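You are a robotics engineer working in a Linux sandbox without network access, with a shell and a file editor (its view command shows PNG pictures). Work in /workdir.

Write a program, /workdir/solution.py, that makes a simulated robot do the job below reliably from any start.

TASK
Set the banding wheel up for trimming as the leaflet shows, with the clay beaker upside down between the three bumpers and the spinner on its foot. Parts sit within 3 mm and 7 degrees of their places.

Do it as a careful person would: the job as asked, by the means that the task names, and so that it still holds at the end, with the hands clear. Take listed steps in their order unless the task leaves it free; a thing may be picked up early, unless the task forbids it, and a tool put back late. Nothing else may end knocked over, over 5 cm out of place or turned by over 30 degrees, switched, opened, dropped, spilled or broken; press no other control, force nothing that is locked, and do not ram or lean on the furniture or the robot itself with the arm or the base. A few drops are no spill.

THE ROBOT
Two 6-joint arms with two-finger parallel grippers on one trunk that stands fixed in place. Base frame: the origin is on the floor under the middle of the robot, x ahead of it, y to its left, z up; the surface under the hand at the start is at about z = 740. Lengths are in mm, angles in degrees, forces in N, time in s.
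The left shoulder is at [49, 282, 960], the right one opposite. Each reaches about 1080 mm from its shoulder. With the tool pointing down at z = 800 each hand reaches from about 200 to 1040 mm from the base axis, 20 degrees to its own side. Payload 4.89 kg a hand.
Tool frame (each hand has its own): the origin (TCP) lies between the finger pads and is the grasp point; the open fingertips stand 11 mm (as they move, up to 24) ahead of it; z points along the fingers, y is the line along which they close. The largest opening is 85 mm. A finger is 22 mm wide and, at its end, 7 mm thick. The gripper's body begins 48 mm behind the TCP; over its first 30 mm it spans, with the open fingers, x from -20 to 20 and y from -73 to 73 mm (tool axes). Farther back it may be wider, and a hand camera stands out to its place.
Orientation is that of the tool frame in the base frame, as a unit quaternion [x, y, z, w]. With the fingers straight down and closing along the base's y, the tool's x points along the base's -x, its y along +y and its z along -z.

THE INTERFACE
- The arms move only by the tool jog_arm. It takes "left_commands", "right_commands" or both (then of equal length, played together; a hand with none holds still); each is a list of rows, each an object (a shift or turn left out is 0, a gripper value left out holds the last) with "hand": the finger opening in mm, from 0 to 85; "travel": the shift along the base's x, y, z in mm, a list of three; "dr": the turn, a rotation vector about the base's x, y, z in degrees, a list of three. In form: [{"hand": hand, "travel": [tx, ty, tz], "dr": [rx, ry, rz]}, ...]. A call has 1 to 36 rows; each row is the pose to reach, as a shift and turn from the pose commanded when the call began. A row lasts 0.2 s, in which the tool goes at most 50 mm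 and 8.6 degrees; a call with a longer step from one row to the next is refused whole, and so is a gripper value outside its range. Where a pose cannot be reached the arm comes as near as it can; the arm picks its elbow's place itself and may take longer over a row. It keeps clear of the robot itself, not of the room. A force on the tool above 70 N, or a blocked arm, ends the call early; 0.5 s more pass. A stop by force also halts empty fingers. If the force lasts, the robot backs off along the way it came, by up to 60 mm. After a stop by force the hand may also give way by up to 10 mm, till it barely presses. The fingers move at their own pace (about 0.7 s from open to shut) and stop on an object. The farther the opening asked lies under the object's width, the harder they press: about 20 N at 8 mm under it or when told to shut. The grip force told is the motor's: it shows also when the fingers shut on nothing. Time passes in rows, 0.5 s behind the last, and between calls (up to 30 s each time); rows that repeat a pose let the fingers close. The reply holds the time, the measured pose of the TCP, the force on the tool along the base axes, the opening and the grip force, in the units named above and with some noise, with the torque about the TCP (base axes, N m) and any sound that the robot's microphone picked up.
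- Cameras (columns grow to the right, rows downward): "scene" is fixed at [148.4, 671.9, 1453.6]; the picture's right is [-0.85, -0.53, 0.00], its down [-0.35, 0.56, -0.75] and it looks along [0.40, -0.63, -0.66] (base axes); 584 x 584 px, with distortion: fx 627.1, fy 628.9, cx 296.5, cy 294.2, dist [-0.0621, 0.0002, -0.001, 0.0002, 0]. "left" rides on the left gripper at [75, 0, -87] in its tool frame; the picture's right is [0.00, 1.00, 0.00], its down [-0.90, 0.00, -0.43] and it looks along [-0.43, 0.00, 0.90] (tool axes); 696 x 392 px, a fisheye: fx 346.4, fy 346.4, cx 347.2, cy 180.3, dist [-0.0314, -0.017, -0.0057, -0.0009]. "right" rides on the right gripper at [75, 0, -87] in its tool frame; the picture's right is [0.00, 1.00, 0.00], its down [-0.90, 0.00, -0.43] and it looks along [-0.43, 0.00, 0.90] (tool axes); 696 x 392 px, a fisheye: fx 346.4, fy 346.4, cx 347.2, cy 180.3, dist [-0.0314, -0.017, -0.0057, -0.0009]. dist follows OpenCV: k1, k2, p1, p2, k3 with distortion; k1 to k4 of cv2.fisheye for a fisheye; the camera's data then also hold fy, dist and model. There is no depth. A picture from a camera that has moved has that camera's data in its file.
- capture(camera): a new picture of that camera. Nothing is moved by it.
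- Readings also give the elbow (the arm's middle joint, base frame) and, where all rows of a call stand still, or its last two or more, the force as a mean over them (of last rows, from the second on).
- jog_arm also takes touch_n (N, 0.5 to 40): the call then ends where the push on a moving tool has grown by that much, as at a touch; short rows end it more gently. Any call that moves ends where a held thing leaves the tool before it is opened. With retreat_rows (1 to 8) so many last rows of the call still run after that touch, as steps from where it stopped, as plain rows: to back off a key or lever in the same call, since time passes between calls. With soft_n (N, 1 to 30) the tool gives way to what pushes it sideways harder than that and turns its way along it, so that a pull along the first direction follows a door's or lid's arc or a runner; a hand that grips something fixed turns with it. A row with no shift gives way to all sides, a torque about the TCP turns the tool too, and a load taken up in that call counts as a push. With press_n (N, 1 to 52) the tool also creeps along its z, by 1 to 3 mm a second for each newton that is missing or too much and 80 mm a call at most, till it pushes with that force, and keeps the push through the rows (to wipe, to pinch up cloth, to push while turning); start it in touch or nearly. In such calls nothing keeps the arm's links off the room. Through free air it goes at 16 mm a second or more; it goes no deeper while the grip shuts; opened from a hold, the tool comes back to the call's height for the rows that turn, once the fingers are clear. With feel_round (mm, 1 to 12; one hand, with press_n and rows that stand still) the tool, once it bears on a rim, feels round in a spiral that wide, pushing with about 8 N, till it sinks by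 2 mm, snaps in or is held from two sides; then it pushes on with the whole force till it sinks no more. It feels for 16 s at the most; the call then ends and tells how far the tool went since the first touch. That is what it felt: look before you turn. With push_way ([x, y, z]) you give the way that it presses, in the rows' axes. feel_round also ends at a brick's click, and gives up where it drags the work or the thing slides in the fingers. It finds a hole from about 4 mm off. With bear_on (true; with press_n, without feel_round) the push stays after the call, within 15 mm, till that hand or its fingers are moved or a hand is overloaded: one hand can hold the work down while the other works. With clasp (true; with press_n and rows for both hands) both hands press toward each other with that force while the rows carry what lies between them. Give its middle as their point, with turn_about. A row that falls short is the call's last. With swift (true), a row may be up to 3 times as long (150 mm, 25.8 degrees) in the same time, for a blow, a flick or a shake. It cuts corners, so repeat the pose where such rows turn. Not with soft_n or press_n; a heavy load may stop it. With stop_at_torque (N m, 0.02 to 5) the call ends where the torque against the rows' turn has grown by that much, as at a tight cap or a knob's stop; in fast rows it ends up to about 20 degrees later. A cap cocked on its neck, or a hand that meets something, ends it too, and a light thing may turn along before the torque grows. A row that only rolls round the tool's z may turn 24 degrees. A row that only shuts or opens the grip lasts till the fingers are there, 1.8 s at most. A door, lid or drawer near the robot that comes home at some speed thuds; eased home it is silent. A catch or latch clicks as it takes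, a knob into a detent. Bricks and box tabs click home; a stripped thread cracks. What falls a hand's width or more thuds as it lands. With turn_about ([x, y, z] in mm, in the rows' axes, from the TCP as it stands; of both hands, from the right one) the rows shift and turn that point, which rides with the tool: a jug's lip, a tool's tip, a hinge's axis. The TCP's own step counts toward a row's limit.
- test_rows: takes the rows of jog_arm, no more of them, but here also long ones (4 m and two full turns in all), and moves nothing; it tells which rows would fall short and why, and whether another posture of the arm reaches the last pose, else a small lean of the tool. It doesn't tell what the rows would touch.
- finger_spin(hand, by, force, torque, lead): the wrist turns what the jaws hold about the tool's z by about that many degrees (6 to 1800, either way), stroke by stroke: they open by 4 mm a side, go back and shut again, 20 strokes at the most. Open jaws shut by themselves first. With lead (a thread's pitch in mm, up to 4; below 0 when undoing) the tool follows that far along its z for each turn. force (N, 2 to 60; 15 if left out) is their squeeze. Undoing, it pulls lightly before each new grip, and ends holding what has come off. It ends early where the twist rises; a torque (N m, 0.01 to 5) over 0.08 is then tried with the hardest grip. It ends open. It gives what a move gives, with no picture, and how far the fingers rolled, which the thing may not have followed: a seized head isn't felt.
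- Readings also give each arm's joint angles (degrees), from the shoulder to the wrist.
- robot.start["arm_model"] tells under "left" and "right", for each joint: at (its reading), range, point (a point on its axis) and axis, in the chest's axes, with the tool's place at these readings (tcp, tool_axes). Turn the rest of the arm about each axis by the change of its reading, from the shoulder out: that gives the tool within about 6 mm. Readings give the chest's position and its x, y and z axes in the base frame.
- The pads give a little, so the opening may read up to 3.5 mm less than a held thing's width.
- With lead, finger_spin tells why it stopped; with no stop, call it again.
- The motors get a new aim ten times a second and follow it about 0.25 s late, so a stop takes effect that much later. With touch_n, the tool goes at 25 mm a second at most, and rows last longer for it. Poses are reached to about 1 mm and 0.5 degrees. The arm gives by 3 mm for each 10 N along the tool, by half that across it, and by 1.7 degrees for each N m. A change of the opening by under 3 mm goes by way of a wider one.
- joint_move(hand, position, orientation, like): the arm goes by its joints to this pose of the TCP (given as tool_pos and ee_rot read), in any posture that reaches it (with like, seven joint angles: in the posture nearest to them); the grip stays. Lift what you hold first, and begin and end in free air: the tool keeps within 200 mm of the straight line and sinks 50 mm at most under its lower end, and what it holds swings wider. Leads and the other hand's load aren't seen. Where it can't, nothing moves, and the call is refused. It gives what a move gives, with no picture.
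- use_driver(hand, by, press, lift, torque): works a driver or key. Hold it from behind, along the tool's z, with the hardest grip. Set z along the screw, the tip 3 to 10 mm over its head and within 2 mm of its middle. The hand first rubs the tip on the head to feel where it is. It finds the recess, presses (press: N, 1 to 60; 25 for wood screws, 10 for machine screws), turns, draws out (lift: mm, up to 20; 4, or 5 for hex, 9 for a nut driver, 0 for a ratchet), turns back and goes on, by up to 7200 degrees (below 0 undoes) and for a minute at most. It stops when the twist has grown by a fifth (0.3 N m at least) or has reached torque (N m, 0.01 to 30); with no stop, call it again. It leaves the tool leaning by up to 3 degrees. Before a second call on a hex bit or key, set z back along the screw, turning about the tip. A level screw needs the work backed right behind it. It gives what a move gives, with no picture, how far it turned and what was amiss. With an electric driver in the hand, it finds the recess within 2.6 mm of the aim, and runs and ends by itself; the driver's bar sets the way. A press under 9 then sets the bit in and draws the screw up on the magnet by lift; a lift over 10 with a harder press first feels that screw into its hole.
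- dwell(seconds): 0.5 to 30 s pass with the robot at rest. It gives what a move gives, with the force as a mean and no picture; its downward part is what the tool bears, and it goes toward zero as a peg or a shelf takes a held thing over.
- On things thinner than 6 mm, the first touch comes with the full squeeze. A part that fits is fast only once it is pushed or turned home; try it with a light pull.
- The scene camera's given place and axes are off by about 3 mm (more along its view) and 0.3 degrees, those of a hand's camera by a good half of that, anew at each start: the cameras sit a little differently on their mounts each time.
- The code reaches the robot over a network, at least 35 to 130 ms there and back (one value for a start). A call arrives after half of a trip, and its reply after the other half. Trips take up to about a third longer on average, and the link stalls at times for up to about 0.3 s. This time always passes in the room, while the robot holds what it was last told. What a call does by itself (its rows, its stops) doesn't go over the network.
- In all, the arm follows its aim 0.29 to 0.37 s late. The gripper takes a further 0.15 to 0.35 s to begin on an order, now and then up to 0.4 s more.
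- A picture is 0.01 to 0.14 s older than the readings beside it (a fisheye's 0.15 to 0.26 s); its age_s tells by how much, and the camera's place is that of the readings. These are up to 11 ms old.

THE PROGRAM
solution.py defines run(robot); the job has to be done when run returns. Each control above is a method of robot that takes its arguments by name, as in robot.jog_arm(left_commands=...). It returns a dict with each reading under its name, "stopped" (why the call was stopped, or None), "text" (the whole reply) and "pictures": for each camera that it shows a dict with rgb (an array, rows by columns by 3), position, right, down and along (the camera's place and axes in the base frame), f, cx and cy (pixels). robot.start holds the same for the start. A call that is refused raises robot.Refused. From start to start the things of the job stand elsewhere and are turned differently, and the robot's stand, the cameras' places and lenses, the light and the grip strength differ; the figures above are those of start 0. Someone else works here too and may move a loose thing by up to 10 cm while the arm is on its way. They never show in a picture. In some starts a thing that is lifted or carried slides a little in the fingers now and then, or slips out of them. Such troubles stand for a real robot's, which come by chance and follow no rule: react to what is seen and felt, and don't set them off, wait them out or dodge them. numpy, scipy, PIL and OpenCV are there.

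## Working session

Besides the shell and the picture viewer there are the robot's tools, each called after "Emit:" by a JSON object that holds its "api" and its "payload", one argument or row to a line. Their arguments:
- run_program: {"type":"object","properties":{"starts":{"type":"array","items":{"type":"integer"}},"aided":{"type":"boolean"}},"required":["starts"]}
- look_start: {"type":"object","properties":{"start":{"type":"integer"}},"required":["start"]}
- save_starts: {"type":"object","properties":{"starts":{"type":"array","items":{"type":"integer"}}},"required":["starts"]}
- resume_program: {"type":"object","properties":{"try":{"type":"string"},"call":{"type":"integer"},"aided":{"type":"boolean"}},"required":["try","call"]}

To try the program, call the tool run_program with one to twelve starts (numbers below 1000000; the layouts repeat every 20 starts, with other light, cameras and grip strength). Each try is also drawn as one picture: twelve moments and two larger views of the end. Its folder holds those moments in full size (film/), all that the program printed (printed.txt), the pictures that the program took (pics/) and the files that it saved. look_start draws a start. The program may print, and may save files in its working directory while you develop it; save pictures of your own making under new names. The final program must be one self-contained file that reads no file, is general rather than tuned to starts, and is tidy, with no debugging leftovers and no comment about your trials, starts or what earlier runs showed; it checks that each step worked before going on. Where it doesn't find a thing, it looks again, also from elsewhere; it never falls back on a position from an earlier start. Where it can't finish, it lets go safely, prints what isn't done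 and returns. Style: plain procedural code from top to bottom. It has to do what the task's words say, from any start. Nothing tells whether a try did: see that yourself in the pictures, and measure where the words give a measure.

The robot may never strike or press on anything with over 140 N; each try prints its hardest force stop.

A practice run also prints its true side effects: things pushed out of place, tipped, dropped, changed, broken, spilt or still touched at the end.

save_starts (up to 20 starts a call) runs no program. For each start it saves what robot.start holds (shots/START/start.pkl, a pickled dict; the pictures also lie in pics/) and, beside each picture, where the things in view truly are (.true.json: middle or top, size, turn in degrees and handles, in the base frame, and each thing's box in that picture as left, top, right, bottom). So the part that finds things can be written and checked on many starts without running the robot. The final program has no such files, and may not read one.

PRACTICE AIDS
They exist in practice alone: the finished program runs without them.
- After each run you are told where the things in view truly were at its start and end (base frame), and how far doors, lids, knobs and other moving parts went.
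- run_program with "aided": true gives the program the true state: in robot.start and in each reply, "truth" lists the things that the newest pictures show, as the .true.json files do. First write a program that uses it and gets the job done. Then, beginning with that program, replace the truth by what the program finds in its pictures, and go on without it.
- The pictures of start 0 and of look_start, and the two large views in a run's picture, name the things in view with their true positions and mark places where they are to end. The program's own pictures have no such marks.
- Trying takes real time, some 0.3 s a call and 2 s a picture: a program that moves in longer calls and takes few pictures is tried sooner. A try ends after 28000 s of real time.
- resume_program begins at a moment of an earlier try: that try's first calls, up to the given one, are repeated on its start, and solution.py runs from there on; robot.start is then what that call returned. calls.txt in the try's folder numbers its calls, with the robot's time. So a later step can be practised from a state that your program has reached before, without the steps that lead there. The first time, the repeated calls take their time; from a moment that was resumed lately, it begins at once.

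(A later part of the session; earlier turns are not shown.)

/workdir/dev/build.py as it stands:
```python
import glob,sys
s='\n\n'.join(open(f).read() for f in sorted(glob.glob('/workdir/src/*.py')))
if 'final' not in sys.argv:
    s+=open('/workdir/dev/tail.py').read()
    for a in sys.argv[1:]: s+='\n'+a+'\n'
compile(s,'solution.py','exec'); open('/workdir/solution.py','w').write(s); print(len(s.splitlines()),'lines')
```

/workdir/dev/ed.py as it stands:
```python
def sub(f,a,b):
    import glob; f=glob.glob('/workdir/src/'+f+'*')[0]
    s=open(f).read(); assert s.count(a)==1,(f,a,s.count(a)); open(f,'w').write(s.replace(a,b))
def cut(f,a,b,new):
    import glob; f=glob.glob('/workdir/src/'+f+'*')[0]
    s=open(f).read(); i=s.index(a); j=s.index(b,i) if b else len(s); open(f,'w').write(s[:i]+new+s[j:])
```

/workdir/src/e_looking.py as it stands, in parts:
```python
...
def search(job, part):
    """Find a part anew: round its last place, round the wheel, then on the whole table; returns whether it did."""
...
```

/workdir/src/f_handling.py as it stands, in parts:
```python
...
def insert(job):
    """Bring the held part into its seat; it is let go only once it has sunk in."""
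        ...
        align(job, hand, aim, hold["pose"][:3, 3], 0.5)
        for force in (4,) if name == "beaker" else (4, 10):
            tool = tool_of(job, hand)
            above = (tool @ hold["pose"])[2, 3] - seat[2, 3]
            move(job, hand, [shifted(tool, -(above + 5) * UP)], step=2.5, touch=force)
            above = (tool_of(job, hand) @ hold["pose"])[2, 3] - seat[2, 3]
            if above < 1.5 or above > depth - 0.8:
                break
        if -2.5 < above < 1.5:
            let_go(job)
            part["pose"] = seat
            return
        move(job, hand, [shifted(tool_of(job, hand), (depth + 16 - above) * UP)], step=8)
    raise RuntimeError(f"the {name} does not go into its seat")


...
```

```bash
cd /workdir; cat > dev/above.py <<'E'
import re,glob,sys,collections,numpy as np
Z=dict(pan=760,bearing=790,head=802,pin=825,bat=834,post=835,bumper=858,beaker=844,spinner=906)
S=collections.defaultdict(list); N=collections.defaultdict(list); X=collections.defaultdict(list)
for f in sorted(sum([glob.glob('/workdir/runs/%s*/trace.txt'%p) for p in sys.argv[1:]],[])):
    name=None; ins=False; seq=[]
    for l in open(f):
        w=l.split()
        if len(w)<2: continue
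        if w[1]=='fit_part': name=w[3]
        if w[1]=='insert': ins=True; seq=[]
        if w[1]=='!!' and ins: ins=False; X[name].append((f[-22:-10],seq))
        m=re.search(r'move: touch=(\d+) -> (\w+) at \[[^]]*\] foot (\[[^]]*\])',l)
        if m and ins: seq.append((int(m[1]),m[2][0],round(eval(m[3])[2]-Z[name],1)))
        if w[1]=='let_go' and ins:
            ins=False; S[name].append(seq[-1][2]); N[name].append(len(seq))
            if len(seq)>1 or seq[-1][1]!='T': X[name].append((f[-22:-10],seq))
for k in S: print(k,len(S[k]),np.round(np.percentile(S[k],[0,5,50,95,100]),1),'tries',np.bincount(N[k]))
for k in X:
    for x in X[k]: print(k,*x)
E
python3 dev/above.py 020 021 026
```

```text
pan 34 [-0.2 -0.1  0.1  9.9 28.4] tries [ 0  0 27  7]
bearing 34 [-0.2 -0.2  0.1 26.7 29.2] tries [ 0  0 25  9]
head 34 [-0.1  0.   0.2  2.7 10.1] tries [ 0  0 16 17  0  0  1]
pin 103 [-2.4 -2.3 -1.6  0.1  6.7] tries [  0   0 101   1   0   0   1]
bat 34 [-0.4 -0.3 -0.1  0.1 15. ] tries [ 0  0 34]
post 99 [-0.5 -0.4  0.   0.2  1.2] tries [ 0  0 98  0  1]
bumper 99 [-0.8 -0.6 -0.4  0.   0.1] tries [ 0  0 97  0  2]
beaker 33 [-0.4 -0.2  0.   0.1  0.3] tries [ 0  0 33]
spinner 33 [-0.2 -0.2  0.   0.2  0.4] tries [ 0  0 33]
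pan s/020_start1 [(8, 'F', 65.7), (4, 'T', 0.2)]
pan /020_start10 [(8, 'F', 67.7), (4, 'T', -0.1)]
pan /020_start11 [(8, 'F', 65.6), (4, 'T', 0.0)]
pan /020_start12 [(8, 'F', 66.0), (4, 'T', 0.3)]
pan /020_start13 [(8, 'F', 67.4), (4, 'T', 0.2)]
pan /020_start14 [(8, 'F', 67.0), (4, 'T', 0.5)]
pan /020_start17 [(8, 'F', 65.1), (4, 'T', 0.2)]
pan /020_start19 [(8, 'F', 67.1), (4, 'T', 27.0)]
pan s/020_start5 [(8, 'F', 66.0), (4, 'T', 0.0)]
pan s/020_start6 []
pan s/020_start6 [(8, 'F', 67.5), (4, 'T', -0.1)]
pan s/020_start8 [(8, 'F', 65.7), (4, 'T', 0.1)]
pan /021_start20 [(8, 'F', 68.0), (4, 'T', 5.0), (10, 'T', 0.1)]
pan /021_start22 [(8, 'F', 66.7), (4, 'T', 0.1)]
pan /021_start24 [(8, 'F', 66.7), (4, 'T', 0.1)]
pan /021_start25 [(8, 'F', 66.2), (4, 'T', 0.1)]
pan /021_start25 [(8, 'F', 66.2), (4, 'T', -0.0)]
pan /021_start27 [(8, 'F', 66.9), (4, 'T', 23.1), (10, 'T', 0.2)]
pan /021_start29 [(8, 'F', 65.2), (4, 'T', 0.3)]
pan /021_start35 [(8, 'F', 65.2), (4, 'T', 0.0)]
pan /021_start36 [(8, 'F', 66.4), (4, 'T', 19.9), (10, 'T', -0.0)]
pan /021_start37 [(8, 'F', 65.9), (4, 'T', -0.1)]
pan /021_start38 [(8, 'F', 66.5), (4, 'T', 0.4)]
pan /021_start39 [(8, 'F', 65.8), (4, 'T', 27.5), (10, 'T', -0.2)]
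pan 026_start101 []
pan 026_start101 [(8, 'F', 66.0), (4, 'T', 28.4)]
pan 026_start105 [(8, 'F', 66.5), (4, 'T', 0.1)]
pan 026_start114 [(8, 'F', 65.5), (4, 'T', 0.3)]
pan 026_start127 [(8, 'F', 66.4), (4, 'T', -0.0)]
pan 026_start134 [(8, 'F', 66.5), (4, 'T', 0.2)]
pan 026_start142 [(8, 'F', 66.4), (4, 'T', 0.4)]
pan 026_start146 [(8, 'F', 68.0), (4, 'T', 23.1), (10, 'T', -0.0)]
pan 026_start167 [(8, 'F', 66.0), (4, 'T', -0.1)]
pan 026_start172 [(8, 'F', 66.9), (4, 'T', 22.7), (10, 'T', -0.1)]
pan 026_start176 [(8, 'F', 66.4), (4, 'T', 23.7), (10, 'T', 0.1)]
pan /026_start23 [(8, 'F', 67.3), (4, 'T', 0.7)]
bearing s/020_start1 [(8, 'F', 35.4), (4, 'T', -0.1)]
bearing /020_start10 [(8, 'F', 35.1), (4, 'T', 25.3)]
bearing /020_start11 [(8, 'F', 36.0), (4, 'T', 29.2)]
bearing /020_start12 [(8, 'F', 34.9), (4, 'T', -0.2)]
bearing /020_start13 []
bearing /020_start13 [(8, 'F', 35.2), (4, 'T', 0.0)]
bearing /020_start14 [(8, 'F', 36.8), (4, 'T', 16.7)]
bearing /020_start17 [(8, 'F', 35.6), (4, 'T', 0.1)]
bearing /020_start19 [(8, 'F', 36.2), (4, 'T', 29.2)]
bearing s/020_start5 [(8, 'F', 36.5), (4, 'T', 0.1)]
bearing s/020_start6 [(8, 'F', 35.4), (4, 'T', 30.6), (10, 'T', 0.2)]
bearing s/020_start8 [(8, 'F', 36.2), (4, 'T', 0.0)]
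bearing /021_start20 [(8, 'F', 36.3), (4, 'T', 29.5), (10, 'T', 0.1)]
bearing /021_start22 [(8, 'F', 36.2), (4, 'T', 20.5), (10, 'T', -0.2)]
bearing /021_start24 [(8, 'F', 36.2), (4, 'T', -0.1)]
bearing /021_start25 [(8, 'F', 36.6), (4, 'T', -0.0)]
bearing /021_start25 [(8, 'F', 36.6), (4, 'T', -0.0)]
bearing /021_start27 [(8, 'F', 35.6), (4, 'T', 0.1)]
bearing /021_start29 [(8, 'F', 36.7), (4, 'T', 0.1)]
bearing /021_start35 [(8, 'F', 36.3), (4, 'T', 17.4), (10, 'T', 0.3)]
bearing /021_start36 [(8, 'F', 36.5), (4, 'T', 15.3), (10, 'T', -0.0)]
bearing /021_start37 [(8, 'F', 36.1), (4, 'T', 0.0)]
bearing /021_start38 [(8, 'F', 35.9), (4, 'T', 18.0), (10, 'T', -0.2)]
bearing /021_start39 [(8, 'F', 36.0), (4, 'T', 16.0)]
bearing 026_start101 [(8, 'F', 37.5), (4, 'T', 17.1), (10, 'T', -0.0)]
bearing 026_start105 [(8, 'F', 35.5), (4, 'T', 9.2)]
bearing 026_start114 [(8, 'F', 36.0), (4, 'T', 0.1)]
bearing 026_start127 [(8, 'F', 36.4), (4, 'T', 0.0)]
bearing 026_start134 [(8, 'F', 35.5), (4, 'T', 17.9), (10, 'T', -0.1)]
bearing 026_start142 [(8, 'F', 36.2), (4, 'T', 0.1)]
bearing 026_start146 [(8, 'F', 35.4), (4, 'T', 0.2)]
bearing 026_start167 [(8, 'F', 36.1), (4, 'T', 26.6), (10, 'T', 0.1)]
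bearing 026_start172 [(8, 'F', 35.7), (4, 'T', 0.2)]
bearing 026_start176 [(8, 'F', 36.0), (4, 'T', 0.2)]
bearing /026_start23 [(8, 'F', 35.2), (4, 'T', 0.3)]
head s/020_start1 [(8, 'F', 26.0), (4, 'T', 0.1)]
head /020_start10 [(8, 'F', 23.7), (4, 'T', 18.7), (10, 'T', -0.0)]
head /020_start11 [(8, 'F', 24.8), (4, 'T', 10.2), (10, 'T', -0.1)]
head /020_start12 [(8, 'F', 23.2), (4, 'T', 0.3)]
head /020_start13 [(8, 'F', 22.9), (4, 'T', 0.2)]
head /020_start14 [(8, 'F', 23.3), (4, 'T', 18.0), (10, 'T', 0.0)]
head /020_start17 [(8, 'F', 23.0), (4, 'T', 11.8), (10, 'T', 0.2)]
head /020_start19 [(8, 'F', 23.6), (4, 'T', 18.9), (10, 'T', -0.0)]
head s/020_start5 [(8, 'F', 24.5), (4, 'T', 10.1)]
head s/020_start6 [(8, 'F', 23.1), (4, 'T', 0.1)]
head s/020_start8 [(8, 'F', 24.3), (4, 'T', 0.2)]
head /021_start20 [(8, 'F', 24.4), (4, 'T', 11.2), (10, 'T', 9.9), (8, 'F', 23.6), (4, 'T', 5.7), (10, 'T', 0.3)]
head /021_start22 [(8, 'F', 23.9), (4, 'T', 0.1)]
head /021_start24 [(8, 'F', 23.7), (4, 'T', 17.8), (10, 'T', 0.4)]
head /021_start25 [(8, 'F', 23.8), (4, 'T', 6.0)]
head /021_start25 [(8, 'F', 23.4), (4, 'T', 18.3), (10, 'T', 0.0)]
head /021_start27 [(8, 'F', 24.6), (4, 'T', 19.0), (10, 'T', 0.4)]
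head /021_start29 [(8, 'F', 24.5), (4, 'T', 0.3)]
head /021_start35 [(8, 'F', 24.5), (4, 'T', 18.4), (10, 'T', 0.4)]
head /021_start36 [(8, 'F', 23.5), (4, 'T', 20.0), (10, 'T', 0.9)]
head /021_start37 [(8, 'F', 23.4), (4, 'T', 8.9), (10, 'T', 0.4)]
head /021_start38 [(8, 'F', 24.4), (4, 'T', 19.6), (10, 'T', 0.2)]
head /021_start39 [(8, 'F', 23.9), (4, 'T', 17.9), (10, 'T', 0.4)]
head 026_start101 [(8, 'F', 22.8), (4, 'T', 0.3)]
head 026_start105 [(8, 'F', 23.8), (4, 'T', 19.3), (10, 'T', 0.5)]
head 026_start114 [(8, 'F', 23.4), (4, 'T', 0.1)]
head 026_start127 [(8, 'F', 24.4), (4, 'T', 0.4)]
head 026_start134 [(8, 'F', 24.2), (4, 'T', 0.2)]
head 026_start142 [(8, 'F', 24.2), (4, 'T', 14.8), (10, 'T', 0.0)]
head 026_start146 [(8, 'F', 23.6), (4, 'T', 0.1)]
head 026_start167 [(8, 'F', 25.0), (4, 'T', 0.1)]
head 026_start172 [(8, 'F', 24.1), (4, 'T', -0.0)]
head 026_start176 [(8, 'F', 23.7), (4, 'T', 11.9), (10, 'T', 0.2)]
head /026_start23 [(8, 'F', 22.8), (4, 'T', 13.0), (10, 'T', 0.2)]
pin s/020_start1 [(8, 'F', 11.0), (4, 'T', -2.2)]
pin s/020_start1 [(8, 'F', 11.2), (4, 'T', -1.3)]
pin s/020_start1 [(8, 'F', 11.7), (4, 'T', -0.2)]
pin /020_start10 [(8, 'F', 12.2), (4, 'T', -2.2)]
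pin /020_start10 [(8, 'F', 12.6), (4, 'F', -2.4)]
pin /020_start10 [(8, 'F', 11.9), (4, 'T', 0.1)]
pin /020_start11 [(8, 'F', 10.4), (4, 'T', -2.1)]
pin /020_start11 [(8, 'F', 11.6), (4, 'T', -1.2)]
pin /020_start11 [(8, 'F', 12.3), (4, 'T', -1.8)]
pin /020_start12 [(8, 'F', 10.4), (4, 'T', -2.3)]
pin /020_start12 [(8, 'F', 12.4), (4, 'T', -1.9)]
pin /020_start12 [(8, 'F', 12.0), (4, 'T', -2.3)]
pin /020_start13 [(8, 'F', 12.7), (4, 'T', -1.8)]
pin /020_start13 [(8, 'F', 12.3), (4, 'T', -2.4)]
pin /020_start13 [(8, 'F', 11.6), (4, 'T', -1.6)]
pin /020_start14 [(8, 'F', 12.4), (4, 'T', -1.8)]
pin /020_start14 [(8, 'F', 12.3), (4, 'T', -0.3)]
pin /020_start14 [(8, 'F', 12.0), (4, 'T', -0.7)]
pin /020_start17 [(8, 'F', 11.3), (4, 'T', -2.0)]
pin /020_start17 [(8, 'F', 12.5), (4, 'T', -1.7)]
pin /020_start17 [(8, 'F', 11.6), (4, 'T', -1.3)]
pin /020_start19 [(8, 'F', 11.1), (4, 'T', -1.9)]
pin /020_start19 [(8, 'F', 11.7), (4, 'T', -1.6)]
pin /020_start19 [(8, 'F', 13.3), (4, 'T', -1.6)]
pin s/020_start5 [(8, 'F', 11.3), (4, 'T', -1.0)]
pin s/020_start5 [(8, 'F', 12.4), (4, 'T', -0.6)]
pin s/020_start5 [(8, 'F', 11.5), (4, 'T', -0.3)]
pin s/020_start6 [(8, 'F', 12.4), (4, 'T', -1.6)]
pin s/020_start6 [(8, 'F', 12.3), (4, 'T', -0.4)]
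pin s/020_start6 [(8, 'F', 12.6), (4, 'T', -1.2)]
pin s/020_start8 [(8, 'F', 11.5), (4, 'T', -0.9)]
pin s/020_start8 [(8, 'F', 12.5), (4, 'T', -1.7)]
pin s/020_start8 [(8, 'F', 11.8), (4, 'T', -1.9)]
pin /021_start20 [(8, 'F', 11.3), (4, 'T', -2.1)]
pin /021_start20 [(8, 'F', 10.8), (4, 'T', -0.8)]
pin /021_start20 [(8, 'F', 12.4), (4, 'T', -0.3)]
pin /021_start22 [(8, 'F', 11.9), (4, 'T', -2.0)]
pin /021_start22 [(8, 'F', 11.2), (4, 'T', -2.3)]
pin /021_start22 [(8, 'F', 12.8), (4, 'T', -0.4)]
pin /021_start24 [(8, 'F', 12.2), (4, 'T', -1.8)]
pin /021_start24 [(8, 'F', 12.4), (4, 'T', -2.1)]
pin /021_start24 [(8, 'F', 11.5), (4, 'T', -0.9)]
pin /021_start25 [(8, 'F', 12.1), (4, 'T', -0.1)]
pin /021_start25 [(8, 'F', 12.8), (4, 'T', -1.7)]
pin /021_start25 [(8, 'F', 12.8), (4, 'T', -0.1)]
pin /021_start25 [(8, 'F', 11.6), (4, 'T', -1.9)]
pin /021_start25 [(8, 'F', 11.9), (4, 'T', -0.9)]
pin /021_start25 [(8, 'F', 12.0), (4, 'T', 0.6)]
pin /021_start27 [(8, 'F', 11.9), (4, 'T', -2.0)]
pin /021_start27 [(8, 'F', 11.8), (4, 'T', 0.1)]
pin /021_start27 [(8, 'F', 12.7), (4, 'T', -1.3)]
pin /021_start29 [(8, 'F', 12.9), (4, 'T', -1.9)]
pin /021_start29 [(8, 'F', 12.2), (4, 'T', -0.8)]
pin /021_start29 [(8, 'F', 11.6), (4, 'T', -1.6)]
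pin /021_start35 [(8, 'F', 11.7), (4, 'T', -0.5)]
pin /021_start35 [(8, 'F', 12.2), (4, 'T', -1.9)]
pin /021_start35 [(8, 'F', 11.8), (4, 'T', -2.3)]
pin /021_start36 [(8, 'F', 12.5), (4, 'T', 6.7)]
pin /021_start36 [(8, 'F', 12.5), (4, 'T', -0.9)]
pin /021_start36 [(8, 'F', 13.0), (4, 'T', 0.2)]
pin /021_start37 [(8, 'F', 12.1), (4, 'T', -1.4)]
pin /021_start37 [(8, 'F', 12.6), (4, 'T', -0.4)]
pin /021_start37 [(8, 'F', 10.3), (4, 'T', -2.0)]
pin /021_start38 [(8, 'F', 12.2), (4, 'T', -1.6)]
pin /021_start38 [(8, 'F', 11.9), (4, 'T', -1.0)]
pin /021_start38 [(8, 'F', 13.0), (4, 'F', -3.6), (8, 'F', 12.0), (4, 'T', -2.9), (8, 'F', 12.2), (4, 'T', -2.4)]
pin /021_start39 [(8, 'F', 13.8), (4, 'T', -1.5)]
pin /021_start39 [(8, 'F', 12.7), (4, 'T', -1.1)]
pin /021_start39 [(8, 'F', 12.6), (4, 'T', -0.8)]
pin 026_start101 [(8, 'F', 13.2), (4, 'T', -1.4)]
pin 026_start101 [(8, 'F', 12.4), (4, 'T', -2.1)]
pin 026_start101 [(8, 'F', 12.8), (4, 'T', -2.2)]
pin 026_start105 [(8, 'F', 11.3), (4, 'T', 5.9)]
pin 026_start105 [(8, 'F', 10.9), (4, 'T', -0.1)]
pin 026_start105 [(8, 'F', 12.0), (4, 'F', -2.1)]
pin 026_start114 [(8, 'F', 11.4), (4, 'T', -1.7)]
pin 026_start114 [(8, 'F', 12.2), (4, 'T', -0.8)]
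pin 026_start114 [(8, 'F', 12.1), (4, 'T', -1.8)]
pin 026_start127 [(8, 'F', 11.8), (4, 'T', -0.9)]
pin 026_start127 [(8, 'F', 11.7), (4, 'T', -1.9)]
pin 026_start127 [(8, 'F', 11.0), (4, 'T', -0.5)]
pin 026_start134 [(8, 'F', 11.9), (4, 'T', -1.1)]
pin 026_start134 [(8, 'F', 12.3), (4, 'T', -2.0)]
pin 026_start134 [(8, 'F', 11.9), (4, 'T', 2.5), (10, 'T', 0.4)]
pin 026_start142 [(8, 'F', 12.7), (4, 'T', -2.0)]
pin 026_start142 [(8, 'F', 12.5), (4, 'T', -2.0)]
pin 026_start142 [(8, 'F', 12.3), (4, 'T', -2.0)]
pin 026_start146 [(8, 'F', 12.7), (4, 'T', -2.1)]
pin 026_start146 [(8, 'F', 12.2), (4, 'T', -0.4)]
pin 026_start146 [(8, 'F', 12.1), (4, 'T', -2.0)]
pin 026_start167 [(8, 'F', 11.4), (4, 'T', -0.7)]
pin 026_start167 [(8, 'F', 12.0), (4, 'T', -0.9)]
pin 026_start167 [(8, 'F', 12.2), (4, 'T', -0.7)]
pin 026_start172 [(8, 'F', 12.6), (4, 'T', -2.0)]
pin 026_start172 [(8, 'F', 11.3), (4, 'T', -1.9)]
pin 026_start172 [(8, 'F', 12.7), (4, 'T', -2.3)]
pin 026_start172 [(8, 'F', 12.2), (4, 'T', -0.3)]
pin 026_start176 [(8, 'F', 9.7), (4, 'T', -0.9)]
pin 026_start176 [(8, 'F', 11.9), (4, 'T', -1.7)]
pin 026_start176 [(8, 'F', 12.3), (4, 'T', -0.4)]
pin /026_start23 [(8, 'F', 13.4), (4, 'T', -2.1)]
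pin /026_start23 [(8, 'F', 11.4), (4, 'T', -2.1)]
pin /026_start23 [(8, 'F', 10.9), (4, 'T', -0.7)]
bat s/020_start1 [(8, 'F', 19.0), (4, 'T', -0.0)]
bat /020_start10 [(8, 'F', 20.1), (4, 'T', -0.1)]
bat /020_start11 [(8, 'F', 18.8), (4, 'T', -0.0)]
bat /020_start12 [(8, 'F', 19.4), (4, 'T', -0.3)]
bat /020_start13 [(8, 'F', 19.1), (4, 'T', 0.1)]
bat /020_start14 [(8, 'F', 17.2), (4, 'T', -0.2)]
bat /020_start19 [(8, 'F', 18.4), (4, 'T', 0.1)]
bat s/020_start5 [(8, 'F', 18.9), (4, 'T', -0.1)]
bat s/020_start6 [(8, 'F', 19.3), (4, 'T', -0.1)]
bat s/020_start8 [(8, 'F', 19.2), (4, 'T', 0.0)]
bat /021_start20 [(8, 'F', 18.9), (4, 'T', -0.2)]
bat /021_start22 [(8, 'F', 19.5), (4, 'T', -0.2)]
bat /021_start24 [(8, 'F', 19.2), (4, 'T', -0.0)]
bat /021_start25 [(8, 'F', 19.2), (4, 'T', -0.0)]
bat /021_start25 []
bat /021_start25 [(8, 'F', 18.7), (4, 'T', -0.2)]
bat /021_start27 [(8, 'F', 19.8), (4, 'T', -0.1)]
bat /021_start29 [(8, 'F', 18.3), (4, 'T', -0.0)]
bat /021_start35 [(8, 'F', 18.2), (4, 'T', 0.1)]
bat /021_start36 [(8, 'F', 20.4), (4, 'T', -0.4)]
bat /021_start37 [(8, 'F', 19.1), (4, 'T', -0.2)]
bat /021_start38 [(8, 'F', 18.9), (4, 'T', -0.2)]
bat /021_start39 [(8, 'F', 18.4), (4, 'T', 0.1)]
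bat 026_start101 [(8, 'F', 19.1), (4, 'T', -0.1)]
bat 026_start105 [(8, 'F', 18.5), (4, 'T', 0.0)]
bat 026_start114 [(8, 'F', 18.7), (4, 'T', -0.2)]
bat 026_start127 [(8, 'F', 19.1), (4, 'T', -0.1)]
bat 026_start134 [(8, 'F', 18.9), (4, 'T', 15.0)]
bat 026_start142 [(8, 'F', 19.0), (4, 'T', -0.4)]
bat 026_start146 [(8, 'F', 19.9), (4, 'T', -0.3)]
bat 026_start167 [(8, 'F', 18.9), (4, 'T', -0.2)]
bat 026_start172 [(8, 'F', 18.7), (4, 'T', -0.2)]
bat 026_start176 [(8, 'F', 20.2), (4, 'T', -0.0)]
bat /026_start23 [(8, 'F', 18.6), (4, 'T', 0.2)]
bat /026_start23 [(8, 'F', 18.1), (4, 'T', -0.2)]
post s/020_start1 [(8, 'F', 12.3), (4, 'T', -0.1)]
post s/020_start1 [(8, 'F', 12.2), (4, 'T', -0.3)]
post s/020_start1 [(8, 'F', 11.9), (4, 'T', 0.2)]
post /020_start10 [(8, 'F', 13.1), (4, 'T', 0.1)]
post /020_start10 [(8, 'F', 11.8), (4, 'T', -0.3)]
post /020_start10 [(8, 'F', 11.9), (4, 'T', -0.4)]
post /020_start11 [(8, 'F', 11.4), (4, 'T', -0.1)]
post /020_start11 [(8, 'F', 12.1), (4, 'T', -0.1)]
post /020_start11 [(8, 'F', 10.8), (4, 'T', -0.3)]
post /020_start12 [(8, 'F', 12.1), (4, 'T', -0.2)]
post /020_start12 [(8, 'F', 11.6), (4, 'T', 0.9)]
post /020_start12 [(8, 'F', 12.2), (4, 'T', 0.0)]
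post /020_start13 [(8, 'F', 11.4), (4, 'T', -0.1)]
post /020_start13 [(8, 'F', 13.1), (4, 'T', -0.2)]
post /020_start13 [(8, 'F', 12.0), (4, 'T', 0.0)]
post /020_start14 [(8, 'F', 11.9), (4, 'T', -0.2)]
post /020_start14 [(8, 'F', 13.6), (4, 'T', 0.1)]
post /020_start14 [(8, 'F', 11.7), (4, 'T', 0.0)]
post /020_start19 [(8, 'F', 12.4), (4, 'T', -0.2)]
post /020_start19 [(8, 'F', 11.2), (4, 'T', -0.2)]
post /020_start19 [(8, 'F', 11.1), (4, 'T', -0.4)]
post s/020_start5 [(8, 'F', 12.2), (4, 'T', 0.1)]
post s/020_start5 [(8, 'F', 12.4), (4, 'T', 0.1)]
post s/020_start5 [(8, 'F', 12.9), (4, 'T', 0.3)]
post s/020_start6 [(8, 'F', 12.8), (4, 'T', 0.1)]
post s/020_start6 [(8, 'F', 12.1), (4, 'T', 1.0)]
post s/020_start6 [(8, 'F', 13.3), (4, 'T', 0.1)]
post s/020_start8 [(8, 'F', 12.1), (4, 'T', 0.1)]
post s/020_start8 [(8, 'F', 12.3), (4, 'T', 0.1)]
post s/020_start8 [(8, 'F', 12.5), (4, 'T', -0.3)]
post /021_start20 [(8, 'F', 11.5), (4, 'T', 0.1)]
post /021_start20 [(8, 'F', 11.7), (4, 'T', -0.4)]
post /021_start20 [(8, 'F', 12.3), (4, 'T', 0.0)]
post /021_start22 [(8, 'F', 11.2), (4, 'T', 0.1)]
post /021_start22 [(8, 'F', 12.2), (4, 'T', -0.4)]
post /021_start22 [(8, 'F', 11.5), (4, 'T', -0.4)]
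post /021_start24 [(8, 'F', 12.1), (4, 'T', -0.2)]
post /021_start24 [(8, 'F', 12.1), (4, 'T', 0.1)]
post /021_start24 [(8, 'F', 12.2), (4, 'T', 0.1)]
post /021_start25 []
post /021_start25 [(8, 'F', 12.2), (4, 'T', -0.1)]
post /021_start25 [(8, 'F', 11.6), (4, 'T', -0.1)]
post /021_start25 [(8, 'F', 12.3), (4, 'T', -0.5)]
post /021_start27 [(8, 'F', 12.2), (4, 'T', 0.0)]
post /021_start27 [(8, 'F', 11.1), (4, 'T', -0.4)]
post /021_start27 [(8, 'F', 12.3), (4, 'T', -0.1)]
post /021_start29 [(8, 'F', 11.6), (4, 'T', -0.2)]
post /021_start29 [(8, 'F', 12.1), (4, 'T', 0.0)]
post /021_start29 [(8, 'F', 12.3), (4, 'T', -0.2)]
post /021_start35 [(8, 'F', 11.8), (4, 'T', -0.2)]
post /021_start35 [(8, 'F', 11.7), (4, 'T', -0.1)]
post /021_start35 [(8, 'F', 12.5), (4, 'T', 0.0)]
post /021_start36 [(8, 'F', 12.9), (4, 'T', 0.2)]
post /021_start36 [(8, 'F', 11.9), (4, 'T', -0.1)]
post /021_start36 [(8, 'F', 12.9), (4, 'T', 0.0)]
post /021_start37 [(8, 'F', 11.2), (4, 'T', 0.0)]
post /021_start37 [(8, 'F', 11.4), (4, 'T', 0.2)]
post /021_start37 [(8, 'F', 11.0), (4, 'T', 0.0)]
post /021_start38 [(8, 'F', 11.7), (4, 'T', -0.2)]
post /021_start38 [(8, 'F', 11.7), (4, 'T', -0.1)]
post /021_start38 [(8, 'F', 12.6), (4, 'T', 0.0)]
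post /021_start39 [(8, 'F', 12.8), (4, 'T', -0.1)]
post /021_start39 [(8, 'F', 12.4), (4, 'T', 0.0)]
post /021_start39 [(8, 'F', 11.7), (4, 'T', 0.9)]
post 026_start101 [(8, 'F', 10.7), (4, 'T', 1.2)]
post 026_start101 [(8, 'F', 10.8), (4, 'T', -0.0)]
post 026_start101 [(8, 'F', 12.7), (4, 'T', -0.3)]
post 026_start105 [(8, 'F', 12.5), (4, 'T', -0.3)]
post 026_start105 [(8, 'F', 13.5), (4, 'T', 0.2)]
post 026_start105 [(8, 'F', 12.6), (4, 'T', -0.2)]
post 026_start114 [(8, 'F', 12.6), (4, 'T', -0.1)]
post 026_start114 [(8, 'F', 12.1), (4, 'T', 0.2)]
post 026_start114 [(8, 'F', 11.4), (4, 'T', -0.3)]
post 026_start127 [(8, 'F', 12.5), (4, 'T', -0.1)]
post 026_start127 [(8, 'F', 12.3), (4, 'T', 0.1)]
post 026_start127 [(8, 'F', 12.3), (4, 'T', 0.1)]
post 026_start134 [(8, 'F', 12.1), (4, 'T', -0.2)]
post 026_start134 [(8, 'F', 12.3), (4, 'T', -0.1)]
post 026_start134 [(8, 'F', 11.9), (4, 'T', -0.5)]
post 026_start142 [(8, 'F', 11.7), (4, 'T', 0.1)]
post 026_start142 [(8, 'F', 11.7), (4, 'T', 0.0)]
post 026_start142 [(8, 'F', 11.6), (4, 'T', -0.2)]
post 026_start146 [(8, 'F', 12.1), (4, 'T', 0.0)]
post 026_start146 [(8, 'F', 11.5), (4, 'T', 0.2)]
post 026_start146 [(8, 'F', 12.2), (4, 'T', -0.3)]
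post 026_start167 [(8, 'F', 11.9), (4, 'T', 8.8), (8, 'F', 12.1), (4, 'T', -0.1)]
post 026_start167 [(8, 'F', 11.2), (4, 'T', 0.0)]
post 026_start167 [(8, 'F', 11.6), (4, 'T', 0.0)]
post 026_start172 []
post 026_start172 [(8, 'F', 12.2), (4, 'T', -0.1)]
post 026_start172 [(8, 'F', 12.5), (4, 'T', -0.0)]
post 026_start172 [(8, 'F', 12.5), (4, 'T', -0.0)]
post 026_start176 [(8, 'F', 11.9), (4, 'T', -0.2)]
post 026_start176 [(8, 'F', 12.1), (4, 'T', 0.1)]
post 026_start176 [(8, 'F', 11.8), (4, 'T', 0.0)]
post /026_start23 [(8, 'F', 11.8), (4, 'T', 0.0)]
post /026_start23 [(8, 'F', 12.7), (4, 'T', 0.0)]
post /026_start23 [(8, 'F', 10.5), (4, 'T', 0.0)]
post /026_start23 [(8, 'F', 11.5), (4, 'T', -0.3)]
post /026_start23 [(8, 'F', 11.0), (4, 'T', 0.0)]
post /026_start23 [(8, 'F', 11.4), (4, 'T', -0.1)]
bumper s/020_start1 [(8, 'F', 22.7), (4, 'T', -0.6)]
bumper s/020_start1 [(8, 'F', 23.0), (4, 'T', -0.6)]
bumper s/020_start1 [(8, 'F', 24.0), (4, 'T', -0.5)]
bumper /020_start10 [(8, 'F', 24.3), (4, 'T', -0.1)]
bumper /020_start10 [(8, 'F', 22.6), (4, 'T', -0.5)]
bumper /020_start10 [(8, 'F', 23.3), (4, 'T', -0.4)]
bumper /020_start11 [(8, 'F', 23.6), (4, 'T', -0.5)]
bumper /020_start11 [(8, 'F', 23.2), (4, 'T', -0.1)]
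bumper /020_start11 [(8, 'F', 24.0), (4, 'T', -0.2)]
bumper /020_start12 [(8, 'F', 22.8), (4, 'T', -0.1)]
bumper /020_start12 [(8, 'F', 22.2), (4, 'T', -0.4)]
bumper /020_start12 [(8, 'F', 24.4), (4, 'T', -0.4)]
bumper /020_start13 [(8, 'F', 23.4), (4, 'T', -0.5)]
bumper /020_start13 [(8, 'F', 23.7), (4, 'T', -0.3)]
bumper /020_start13 [(8, 'F', 23.2), (4, 'T', -0.1)]
bumper /020_start14 [(8, 'F', 21.9), (4, 'T', -0.2)]
bumper /020_start14 [(8, 'F', 22.0), (4, 'T', -0.4)]
bumper /020_start14 [(8, 'F', 22.4), (4, 'T', -0.6)]
bumper /020_start19 [(8, 'F', 23.0), (4, 'T', -0.5)]
bumper /020_start19 [(8, 'F', 22.2), (4, 'T', 0.0)]
bumper /020_start19 [(8, 'F', 23.2), (4, 'T', -0.4)]
bumper s/020_start5 [(8, 'F', 23.2), (4, 'T', -0.4)]
bumper s/020_start5 [(8, 'F', 23.2), (4, 'T', -0.4)]
bumper s/020_start5 [(8, 'F', 22.9), (4, 'T', -0.4)]
bumper s/020_start6 [(8, 'F', 23.0), (4, 'T', -0.4)]
bumper s/020_start6 [(8, 'F', 23.6), (4, 'T', -0.1)]
bumper s/020_start6 [(8, 'F', 22.8), (4, 'T', -0.6)]
bumper s/020_start8 [(8, 'F', 22.6), (4, 'T', -0.1)]
bumper s/020_start8 [(8, 'F', 23.5), (4, 'T', -0.0)]
bumper s/020_start8 [(8, 'F', 22.7), (4, 'T', -0.3)]
bumper /021_start20 [(8, 'F', 22.7), (4, 'T', -0.2)]
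bumper /021_start20 [(8, 'F', 23.0), (4, 'T', -0.6)]
bumper /021_start20 [(8, 'F', 23.1), (4, 'T', -0.7)]
bumper /021_start22 [(8, 'F', 23.6), (4, 'T', -0.4)]
bumper /021_start22 []
bumper /021_start22 [(8, 'F', 22.2), (4, 'T', -0.8)]
bumper /021_start22 [(8, 'F', 22.0), (4, 'T', -0.3)]
bumper /021_start24 [(8, 'F', 23.4), (4, 'T', -0.1)]
bumper /021_start24 [(8, 'F', 23.4), (4, 'T', -0.4)]
bumper /021_start24 [(8, 'F', 23.1), (4, 'T', -0.4)]
bumper /021_start25 [(8, 'F', 22.9), (4, 'T', -0.3)]
bumper /021_start25 [(8, 'F', 22.2), (4, 'T', 0.0)]
bumper /021_start25 [(8, 'F', 24.6), (4, 'T', -0.1)]
bumper /021_start27 [(8, 'F', 23.6), (4, 'T', -0.4)]
bumper /021_start27 [(8, 'F', 23.2), (4, 'T', -0.5)]
bumper /021_start27 [(8, 'F', 23.1), (4, 'T', -0.5)]
bumper /021_start29 [(8, 'F', 22.0), (4, 'T', -0.4)]
bumper /021_start29 [(8, 'F', 23.4), (4, 'T', 0.1)]
bumper /021_start29 [(8, 'F', 23.3), (4, 'T', -0.6)]
bumper /021_start35 [(8, 'F', 22.4), (4, 'T', -0.1)]
bumper /021_start35 [(8, 'F', 23.1), (4, 'T', -0.2)]
bumper /021_start35 [(8, 'F', 23.4), (4, 'T', -0.1)]
bumper /021_start36 [(8, 'F', 22.6), (4, 'T', -0.6)]
bumper /021_start36 [(8, 'F', 23.5), (4, 'T', -0.4)]
bumper /021_start36 [(8, 'F', 23.6), (4, 'T', -0.2)]
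bumper /021_start37 [(8, 'F', 24.0), (4, 'T', -0.5)]
bumper /021_start37 [(8, 'F', 22.2), (4, 'T', -0.5)]
bumper /021_start37 [(8, 'F', 23.2), (4, 'T', 0.0)]
bumper /021_start38 [(8, 'F', 22.9), (4, 'T', -0.2)]
bumper /021_start38 [(8, 'F', 22.6), (4, 'T', -0.4)]
bumper /021_start38 [(8, 'F', 23.0), (4, 'T', -0.1)]
bumper /021_start39 [(8, 'F', 22.0), (4, 'T', -0.3)]
bumper /021_start39 [(8, 'F', 23.5), (4, 'T', -0.4)]
bumper /021_start39 [(8, 'F', 22.9), (4, 'T', -0.3)]
bumper 026_start101 [(8, 'F', 23.1), (4, 'T', -0.2)]
bumper 026_start101 [(8, 'F', 23.7), (4, 'T', -0.4)]
bumper 026_start101 [(8, 'F', 23.0), (4, 'T', -0.1)]
bumper 026_start105 [(8, 'F', 21.9), (4, 'T', -0.6)]
bumper 026_start105 [(8, 'F', 23.0), (4, 'T', -0.2)]
bumper 026_start105 [(8, 'F', 23.2), (4, 'T', -0.1)]
bumper 026_start114 [(8, 'F', 23.0), (4, 'T', -0.0)]
bumper 026_start114 [(8, 'F', 22.5), (4, 'T', -0.2)]
bumper 026_start114 [(8, 'F', 23.0), (4, 'T', -0.1)]
bumper 026_start127 [(8, 'F', 23.4), (4, 'T', -0.5)]
bumper 026_start127 [(8, 'F', 23.2), (4, 'T', -0.5)]
bumper 026_start127 [(8, 'F', 24.3), (4, 'T', -0.7)]
bumper 026_start134 [(8, 'F', 22.4), (4, 'T', -0.6)]
bumper 026_start134 [(8, 'F', 23.0), (4, 'T', -0.2)]
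bumper 026_start134 [(8, 'F', 23.4), (4, 'T', -0.6)]
bumper 026_start142 [(8, 'F', 22.9), (4, 'T', -0.1)]
bumper 026_start142 [(8, 'F', 23.0), (4, 'T', -0.1)]
bumper 026_start142 [(8, 'F', 21.8), (4, 'T', -0.6)]
bumper 026_start146 [(8, 'F', 24.1), (4, 'T', -0.1)]
bumper 026_start146 [(8, 'F', 23.4), (4, 'T', -0.3)]
bumper 026_start146 [(8, 'F', 23.2), (4, 'T', -0.2)]
bumper 026_start167 [(8, 'F', 22.9), (4, 'T', -0.2)]
bumper 026_start167 [(8, 'F', 22.2), (4, 'T', -0.2)]
bumper 026_start167 [(8, 'F', 23.3), (4, 'T', -0.2)]
bumper 026_start172 [(8, 'F', 23.2), (4, 'T', -0.3)]
bumper 026_start172 [(8, 'F', 22.1), (4, 'T', -0.4)]
bumper 026_start172 [(8, 'F', 22.5), (4, 'T', -0.4)]
bumper 026_start176 [(8, 'F', 23.6), (4, 'T', -0.4)]
bumper 026_start176 [(8, 'F', 22.4), (4, 'T', -0.3)]
bumper 026_start176 [(8, 'F', 23.2), (4, 'T', -0.4)]
bumper /026_start23 [(8, 'F', 23.1), (4, 'T', -0.5)]
bumper /026_start23 [(8, 'F', 23.3), (4, 'T', -0.2)]
bumper /026_start23 [(8, 'F', 22.6), (4, 'T', -0.6)]
bumper /026_start23 [(8, 'F', 23.6), (4, 'T', 19.7), (8, 'F', 23.8), (4, 'T', -0.5)]
bumper /026_start23 [(8, 'F', 22.5), (4, 'T', -0.5)]
bumper /026_start23 [(8, 'F', 21.9), (4, 'T', 19.9), (8, 'F', 23.2), (4, 'T', -0.3)]
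beaker s/020_start1 [(8, 'F', 38.2), (4, 'T', -0.0)]
beaker /020_start10 [(8, 'F', 36.2), (4, 'T', -0.0)]
beaker /020_start11 [(8, 'F', 37.4), (4, 'T', 5.0), (8, 'F', 36.9), (4, 'T', 5.1), (8, 'F', 36.4), (4, 'T', 4.9), (8, 'F', 37.3), (4, 'T', 4.8), (8, 'F', 38.8), (4, 'T', 4.9)]
beaker /020_start11 [(8, 'F', 35.4), (4, 'T', -0.2)]
beaker /020_start12 [(8, 'F', 36.2), (4, 'T', 0.1)]
beaker /020_start13 [(8, 'F', 38.0), (4, 'T', 0.1)]
beaker /020_start14 [(8, 'F', 36.5), (4, 'T', 0.1)]
beaker /020_start19 [(8, 'F', 36.7), (4, 'T', 0.0)]
beaker s/020_start5 [(8, 'F', 37.6), (4, 'T', 0.1)]
beaker s/020_start6 [(8, 'F', 37.4), (4, 'T', 0.3)]
beaker s/020_start8 [(8, 'F', 37.1), (4, 'T', 0.0)]
beaker /021_start20 [(8, 'F', 37.4), (4, 'T', -0.4)]
beaker /021_start22 [(8, 'F', 36.9), (4, 'T', -0.0)]
beaker /021_start24 [(8, 'F', 36.5), (4, 'T', 0.0)]
beaker /021_start25 [(8, 'F', 35.7), (4, 'T', -0.1)]
beaker /021_start27 [(8, 'F', 36.8), (4, 'T', -0.2)]
beaker /021_start29 [(8, 'F', 36.0), (4, 'T', 0.1)]
beaker /021_start35 [(8, 'F', 36.5), (4, 'T', -0.2)]
beaker /021_start36 [(8, 'F', 37.3), (4, 'T', 0.1)]
beaker /021_start37 [(8, 'F', 37.4), (4, 'T', -0.0)]
beaker /021_start38 [(8, 'F', 36.5), (4, 'T', -0.0)]
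beaker /021_start39 [(8, 'F', 36.6), (4, 'T', -0.1)]
beaker 026_start101 [(8, 'F', 36.0), (4, 'T', 0.0)]
beaker 026_start105 [(8, 'F', 38.1), (4, 'T', 0.1)]
beaker 026_start114 [(8, 'F', 37.0), (4, 'T', 0.0)]
beaker 026_start127 [(8, 'F', 36.9), (4, 'T', -0.1)]
beaker 026_start134 [(8, 'F', 36.8), (4, 'T', -0.2)]
beaker 026_start142 [(8, 'F', 37.3), (4, 'T', 0.1)]
beaker 026_start146 [(8, 'F', 38.0), (4, 'T', 0.0)]
beaker 026_start167 [(8, 'F', 35.7), (4, 'T', 0.2)]
beaker 026_start172 [(8, 'F', 35.6), (4, 'T', -0.2)]
beaker 026_start176 [(8, 'F', 36.4), (4, 'T', -0.0)]
beaker /026_start23 [(8, 'F', 36.6), (4, 'T', 0.0)]
beaker /026_start23 [(8, 'F', 36.2), (4, 'T', 0.1)]
spinner s/020_start1 [(8, 'F', 5.9), (4, 'T', -0.0)]
spinner /020_start10 [(8, 'F', 7.4), (4, 'T', 0.0)]
spinner /020_start11 [(8, 'F', 9.9), (4, 'T', -0.0)]
spinner /020_start12 [(8, 'F', 6.9), (4, 'T', -0.2)]
spinner /020_start13 [(8, 'F', 7.3), (4, 'T', -0.1)]
spinner /020_start14 [(8, 'F', 6.4), (4, 'T', -0.2)]
spinner /020_start19 [(8, 'F', 7.6), (4, 'T', -0.2)]
spinner s/020_start5 [(8, 'F', 6.6), (4, 'T', 0.1)]
spinner s/020_start6 [(8, 'F', 7.8), (4, 'T', -0.1)]
spinner s/020_start8 [(8, 'F', 7.0), (4, 'T', -0.0)]
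spinner /021_start20 [(8, 'F', 6.6), (4, 'T', 0.1)]
spinner /021_start22 [(8, 'F', 7.0), (4, 'T', 0.0)]
spinner /021_start24 [(8, 'F', 6.5), (4, 'T', 0.0)]
spinner /021_start25 [(8, 'F', 6.7), (4, 'T', 0.1)]
spinner /021_start27 [(8, 'F', 6.8), (4, 'T', 0.1)]
spinner /021_start29 [(8, 'F', 7.6), (4, 'T', -0.1)]
spinner /021_start35 [(8, 'F', 7.3), (4, 'T', 0.0)]
spinner /021_start36 [(8, 'F', 8.9), (4, 'T', 0.3)]
spinner /021_start37 [(8, 'F', 7.3), (4, 'T', 0.1)]
spinner /021_start38 [(8, 'F', 6.9), (4, 'T', -0.1)]
spinner /021_start39 [(8, 'F', 6.5), (4, 'T', -0.1)]
spinner 026_start101 [(8, 'F', 7.9), (4, 'T', 0.2)]
spinner 026_start105 [(8, 'F', 6.8), (4, 'T', -0.1)]
spinner 026_start114 [(8, 'F', 7.2), (4, 'T', -0.1)]
spinner 026_start127 [(8, 'F', 7.6), (4, 'T', 0.1)]
spinner 026_start134 [(8, 'F', 6.8), (4, 'T', -0.1)]
spinner 026_start142 [(8, 'F', 7.2), (4, 'T', 0.1)]
spinner 026_start146 [(8, 'F', 7.3), (4, 'T', -0.1)]
spinner 026_start167 [(8, 'F', 6.5), (4, 'T', 0.2)]
spinner 026_start172 [(8, 'F', 7.5), (4, 'T', 0.0)]
spinner 026_start176 [(8, 'F', 6.7), (4, 'T', 0.4)]
spinner /026_start23 [(8, 'F', 8.5), (4, 'T', 0.2)]
spinner /026_start23 [(8, 'F', 6.7), (4, 'T', -0.1)]
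```

```bash
cd /workdir; cat > /tmp/e.py <<'E'
import sys; sys.path.insert(0,'dev')
from ed import *
sub('f','if -2.5 < above < 1.5:','if -4 < above < 1.5:')
E
python3 /tmp/e.py; sed -i 's/^    for x in X\[k\]: print(k,\*x)/    for x in X[k]:\n        if len(x[1])>3: print(k,*x)/' dev/above.py; python3 dev/build.py "_LIMIT=2400"
```

```text
1702 lines
```

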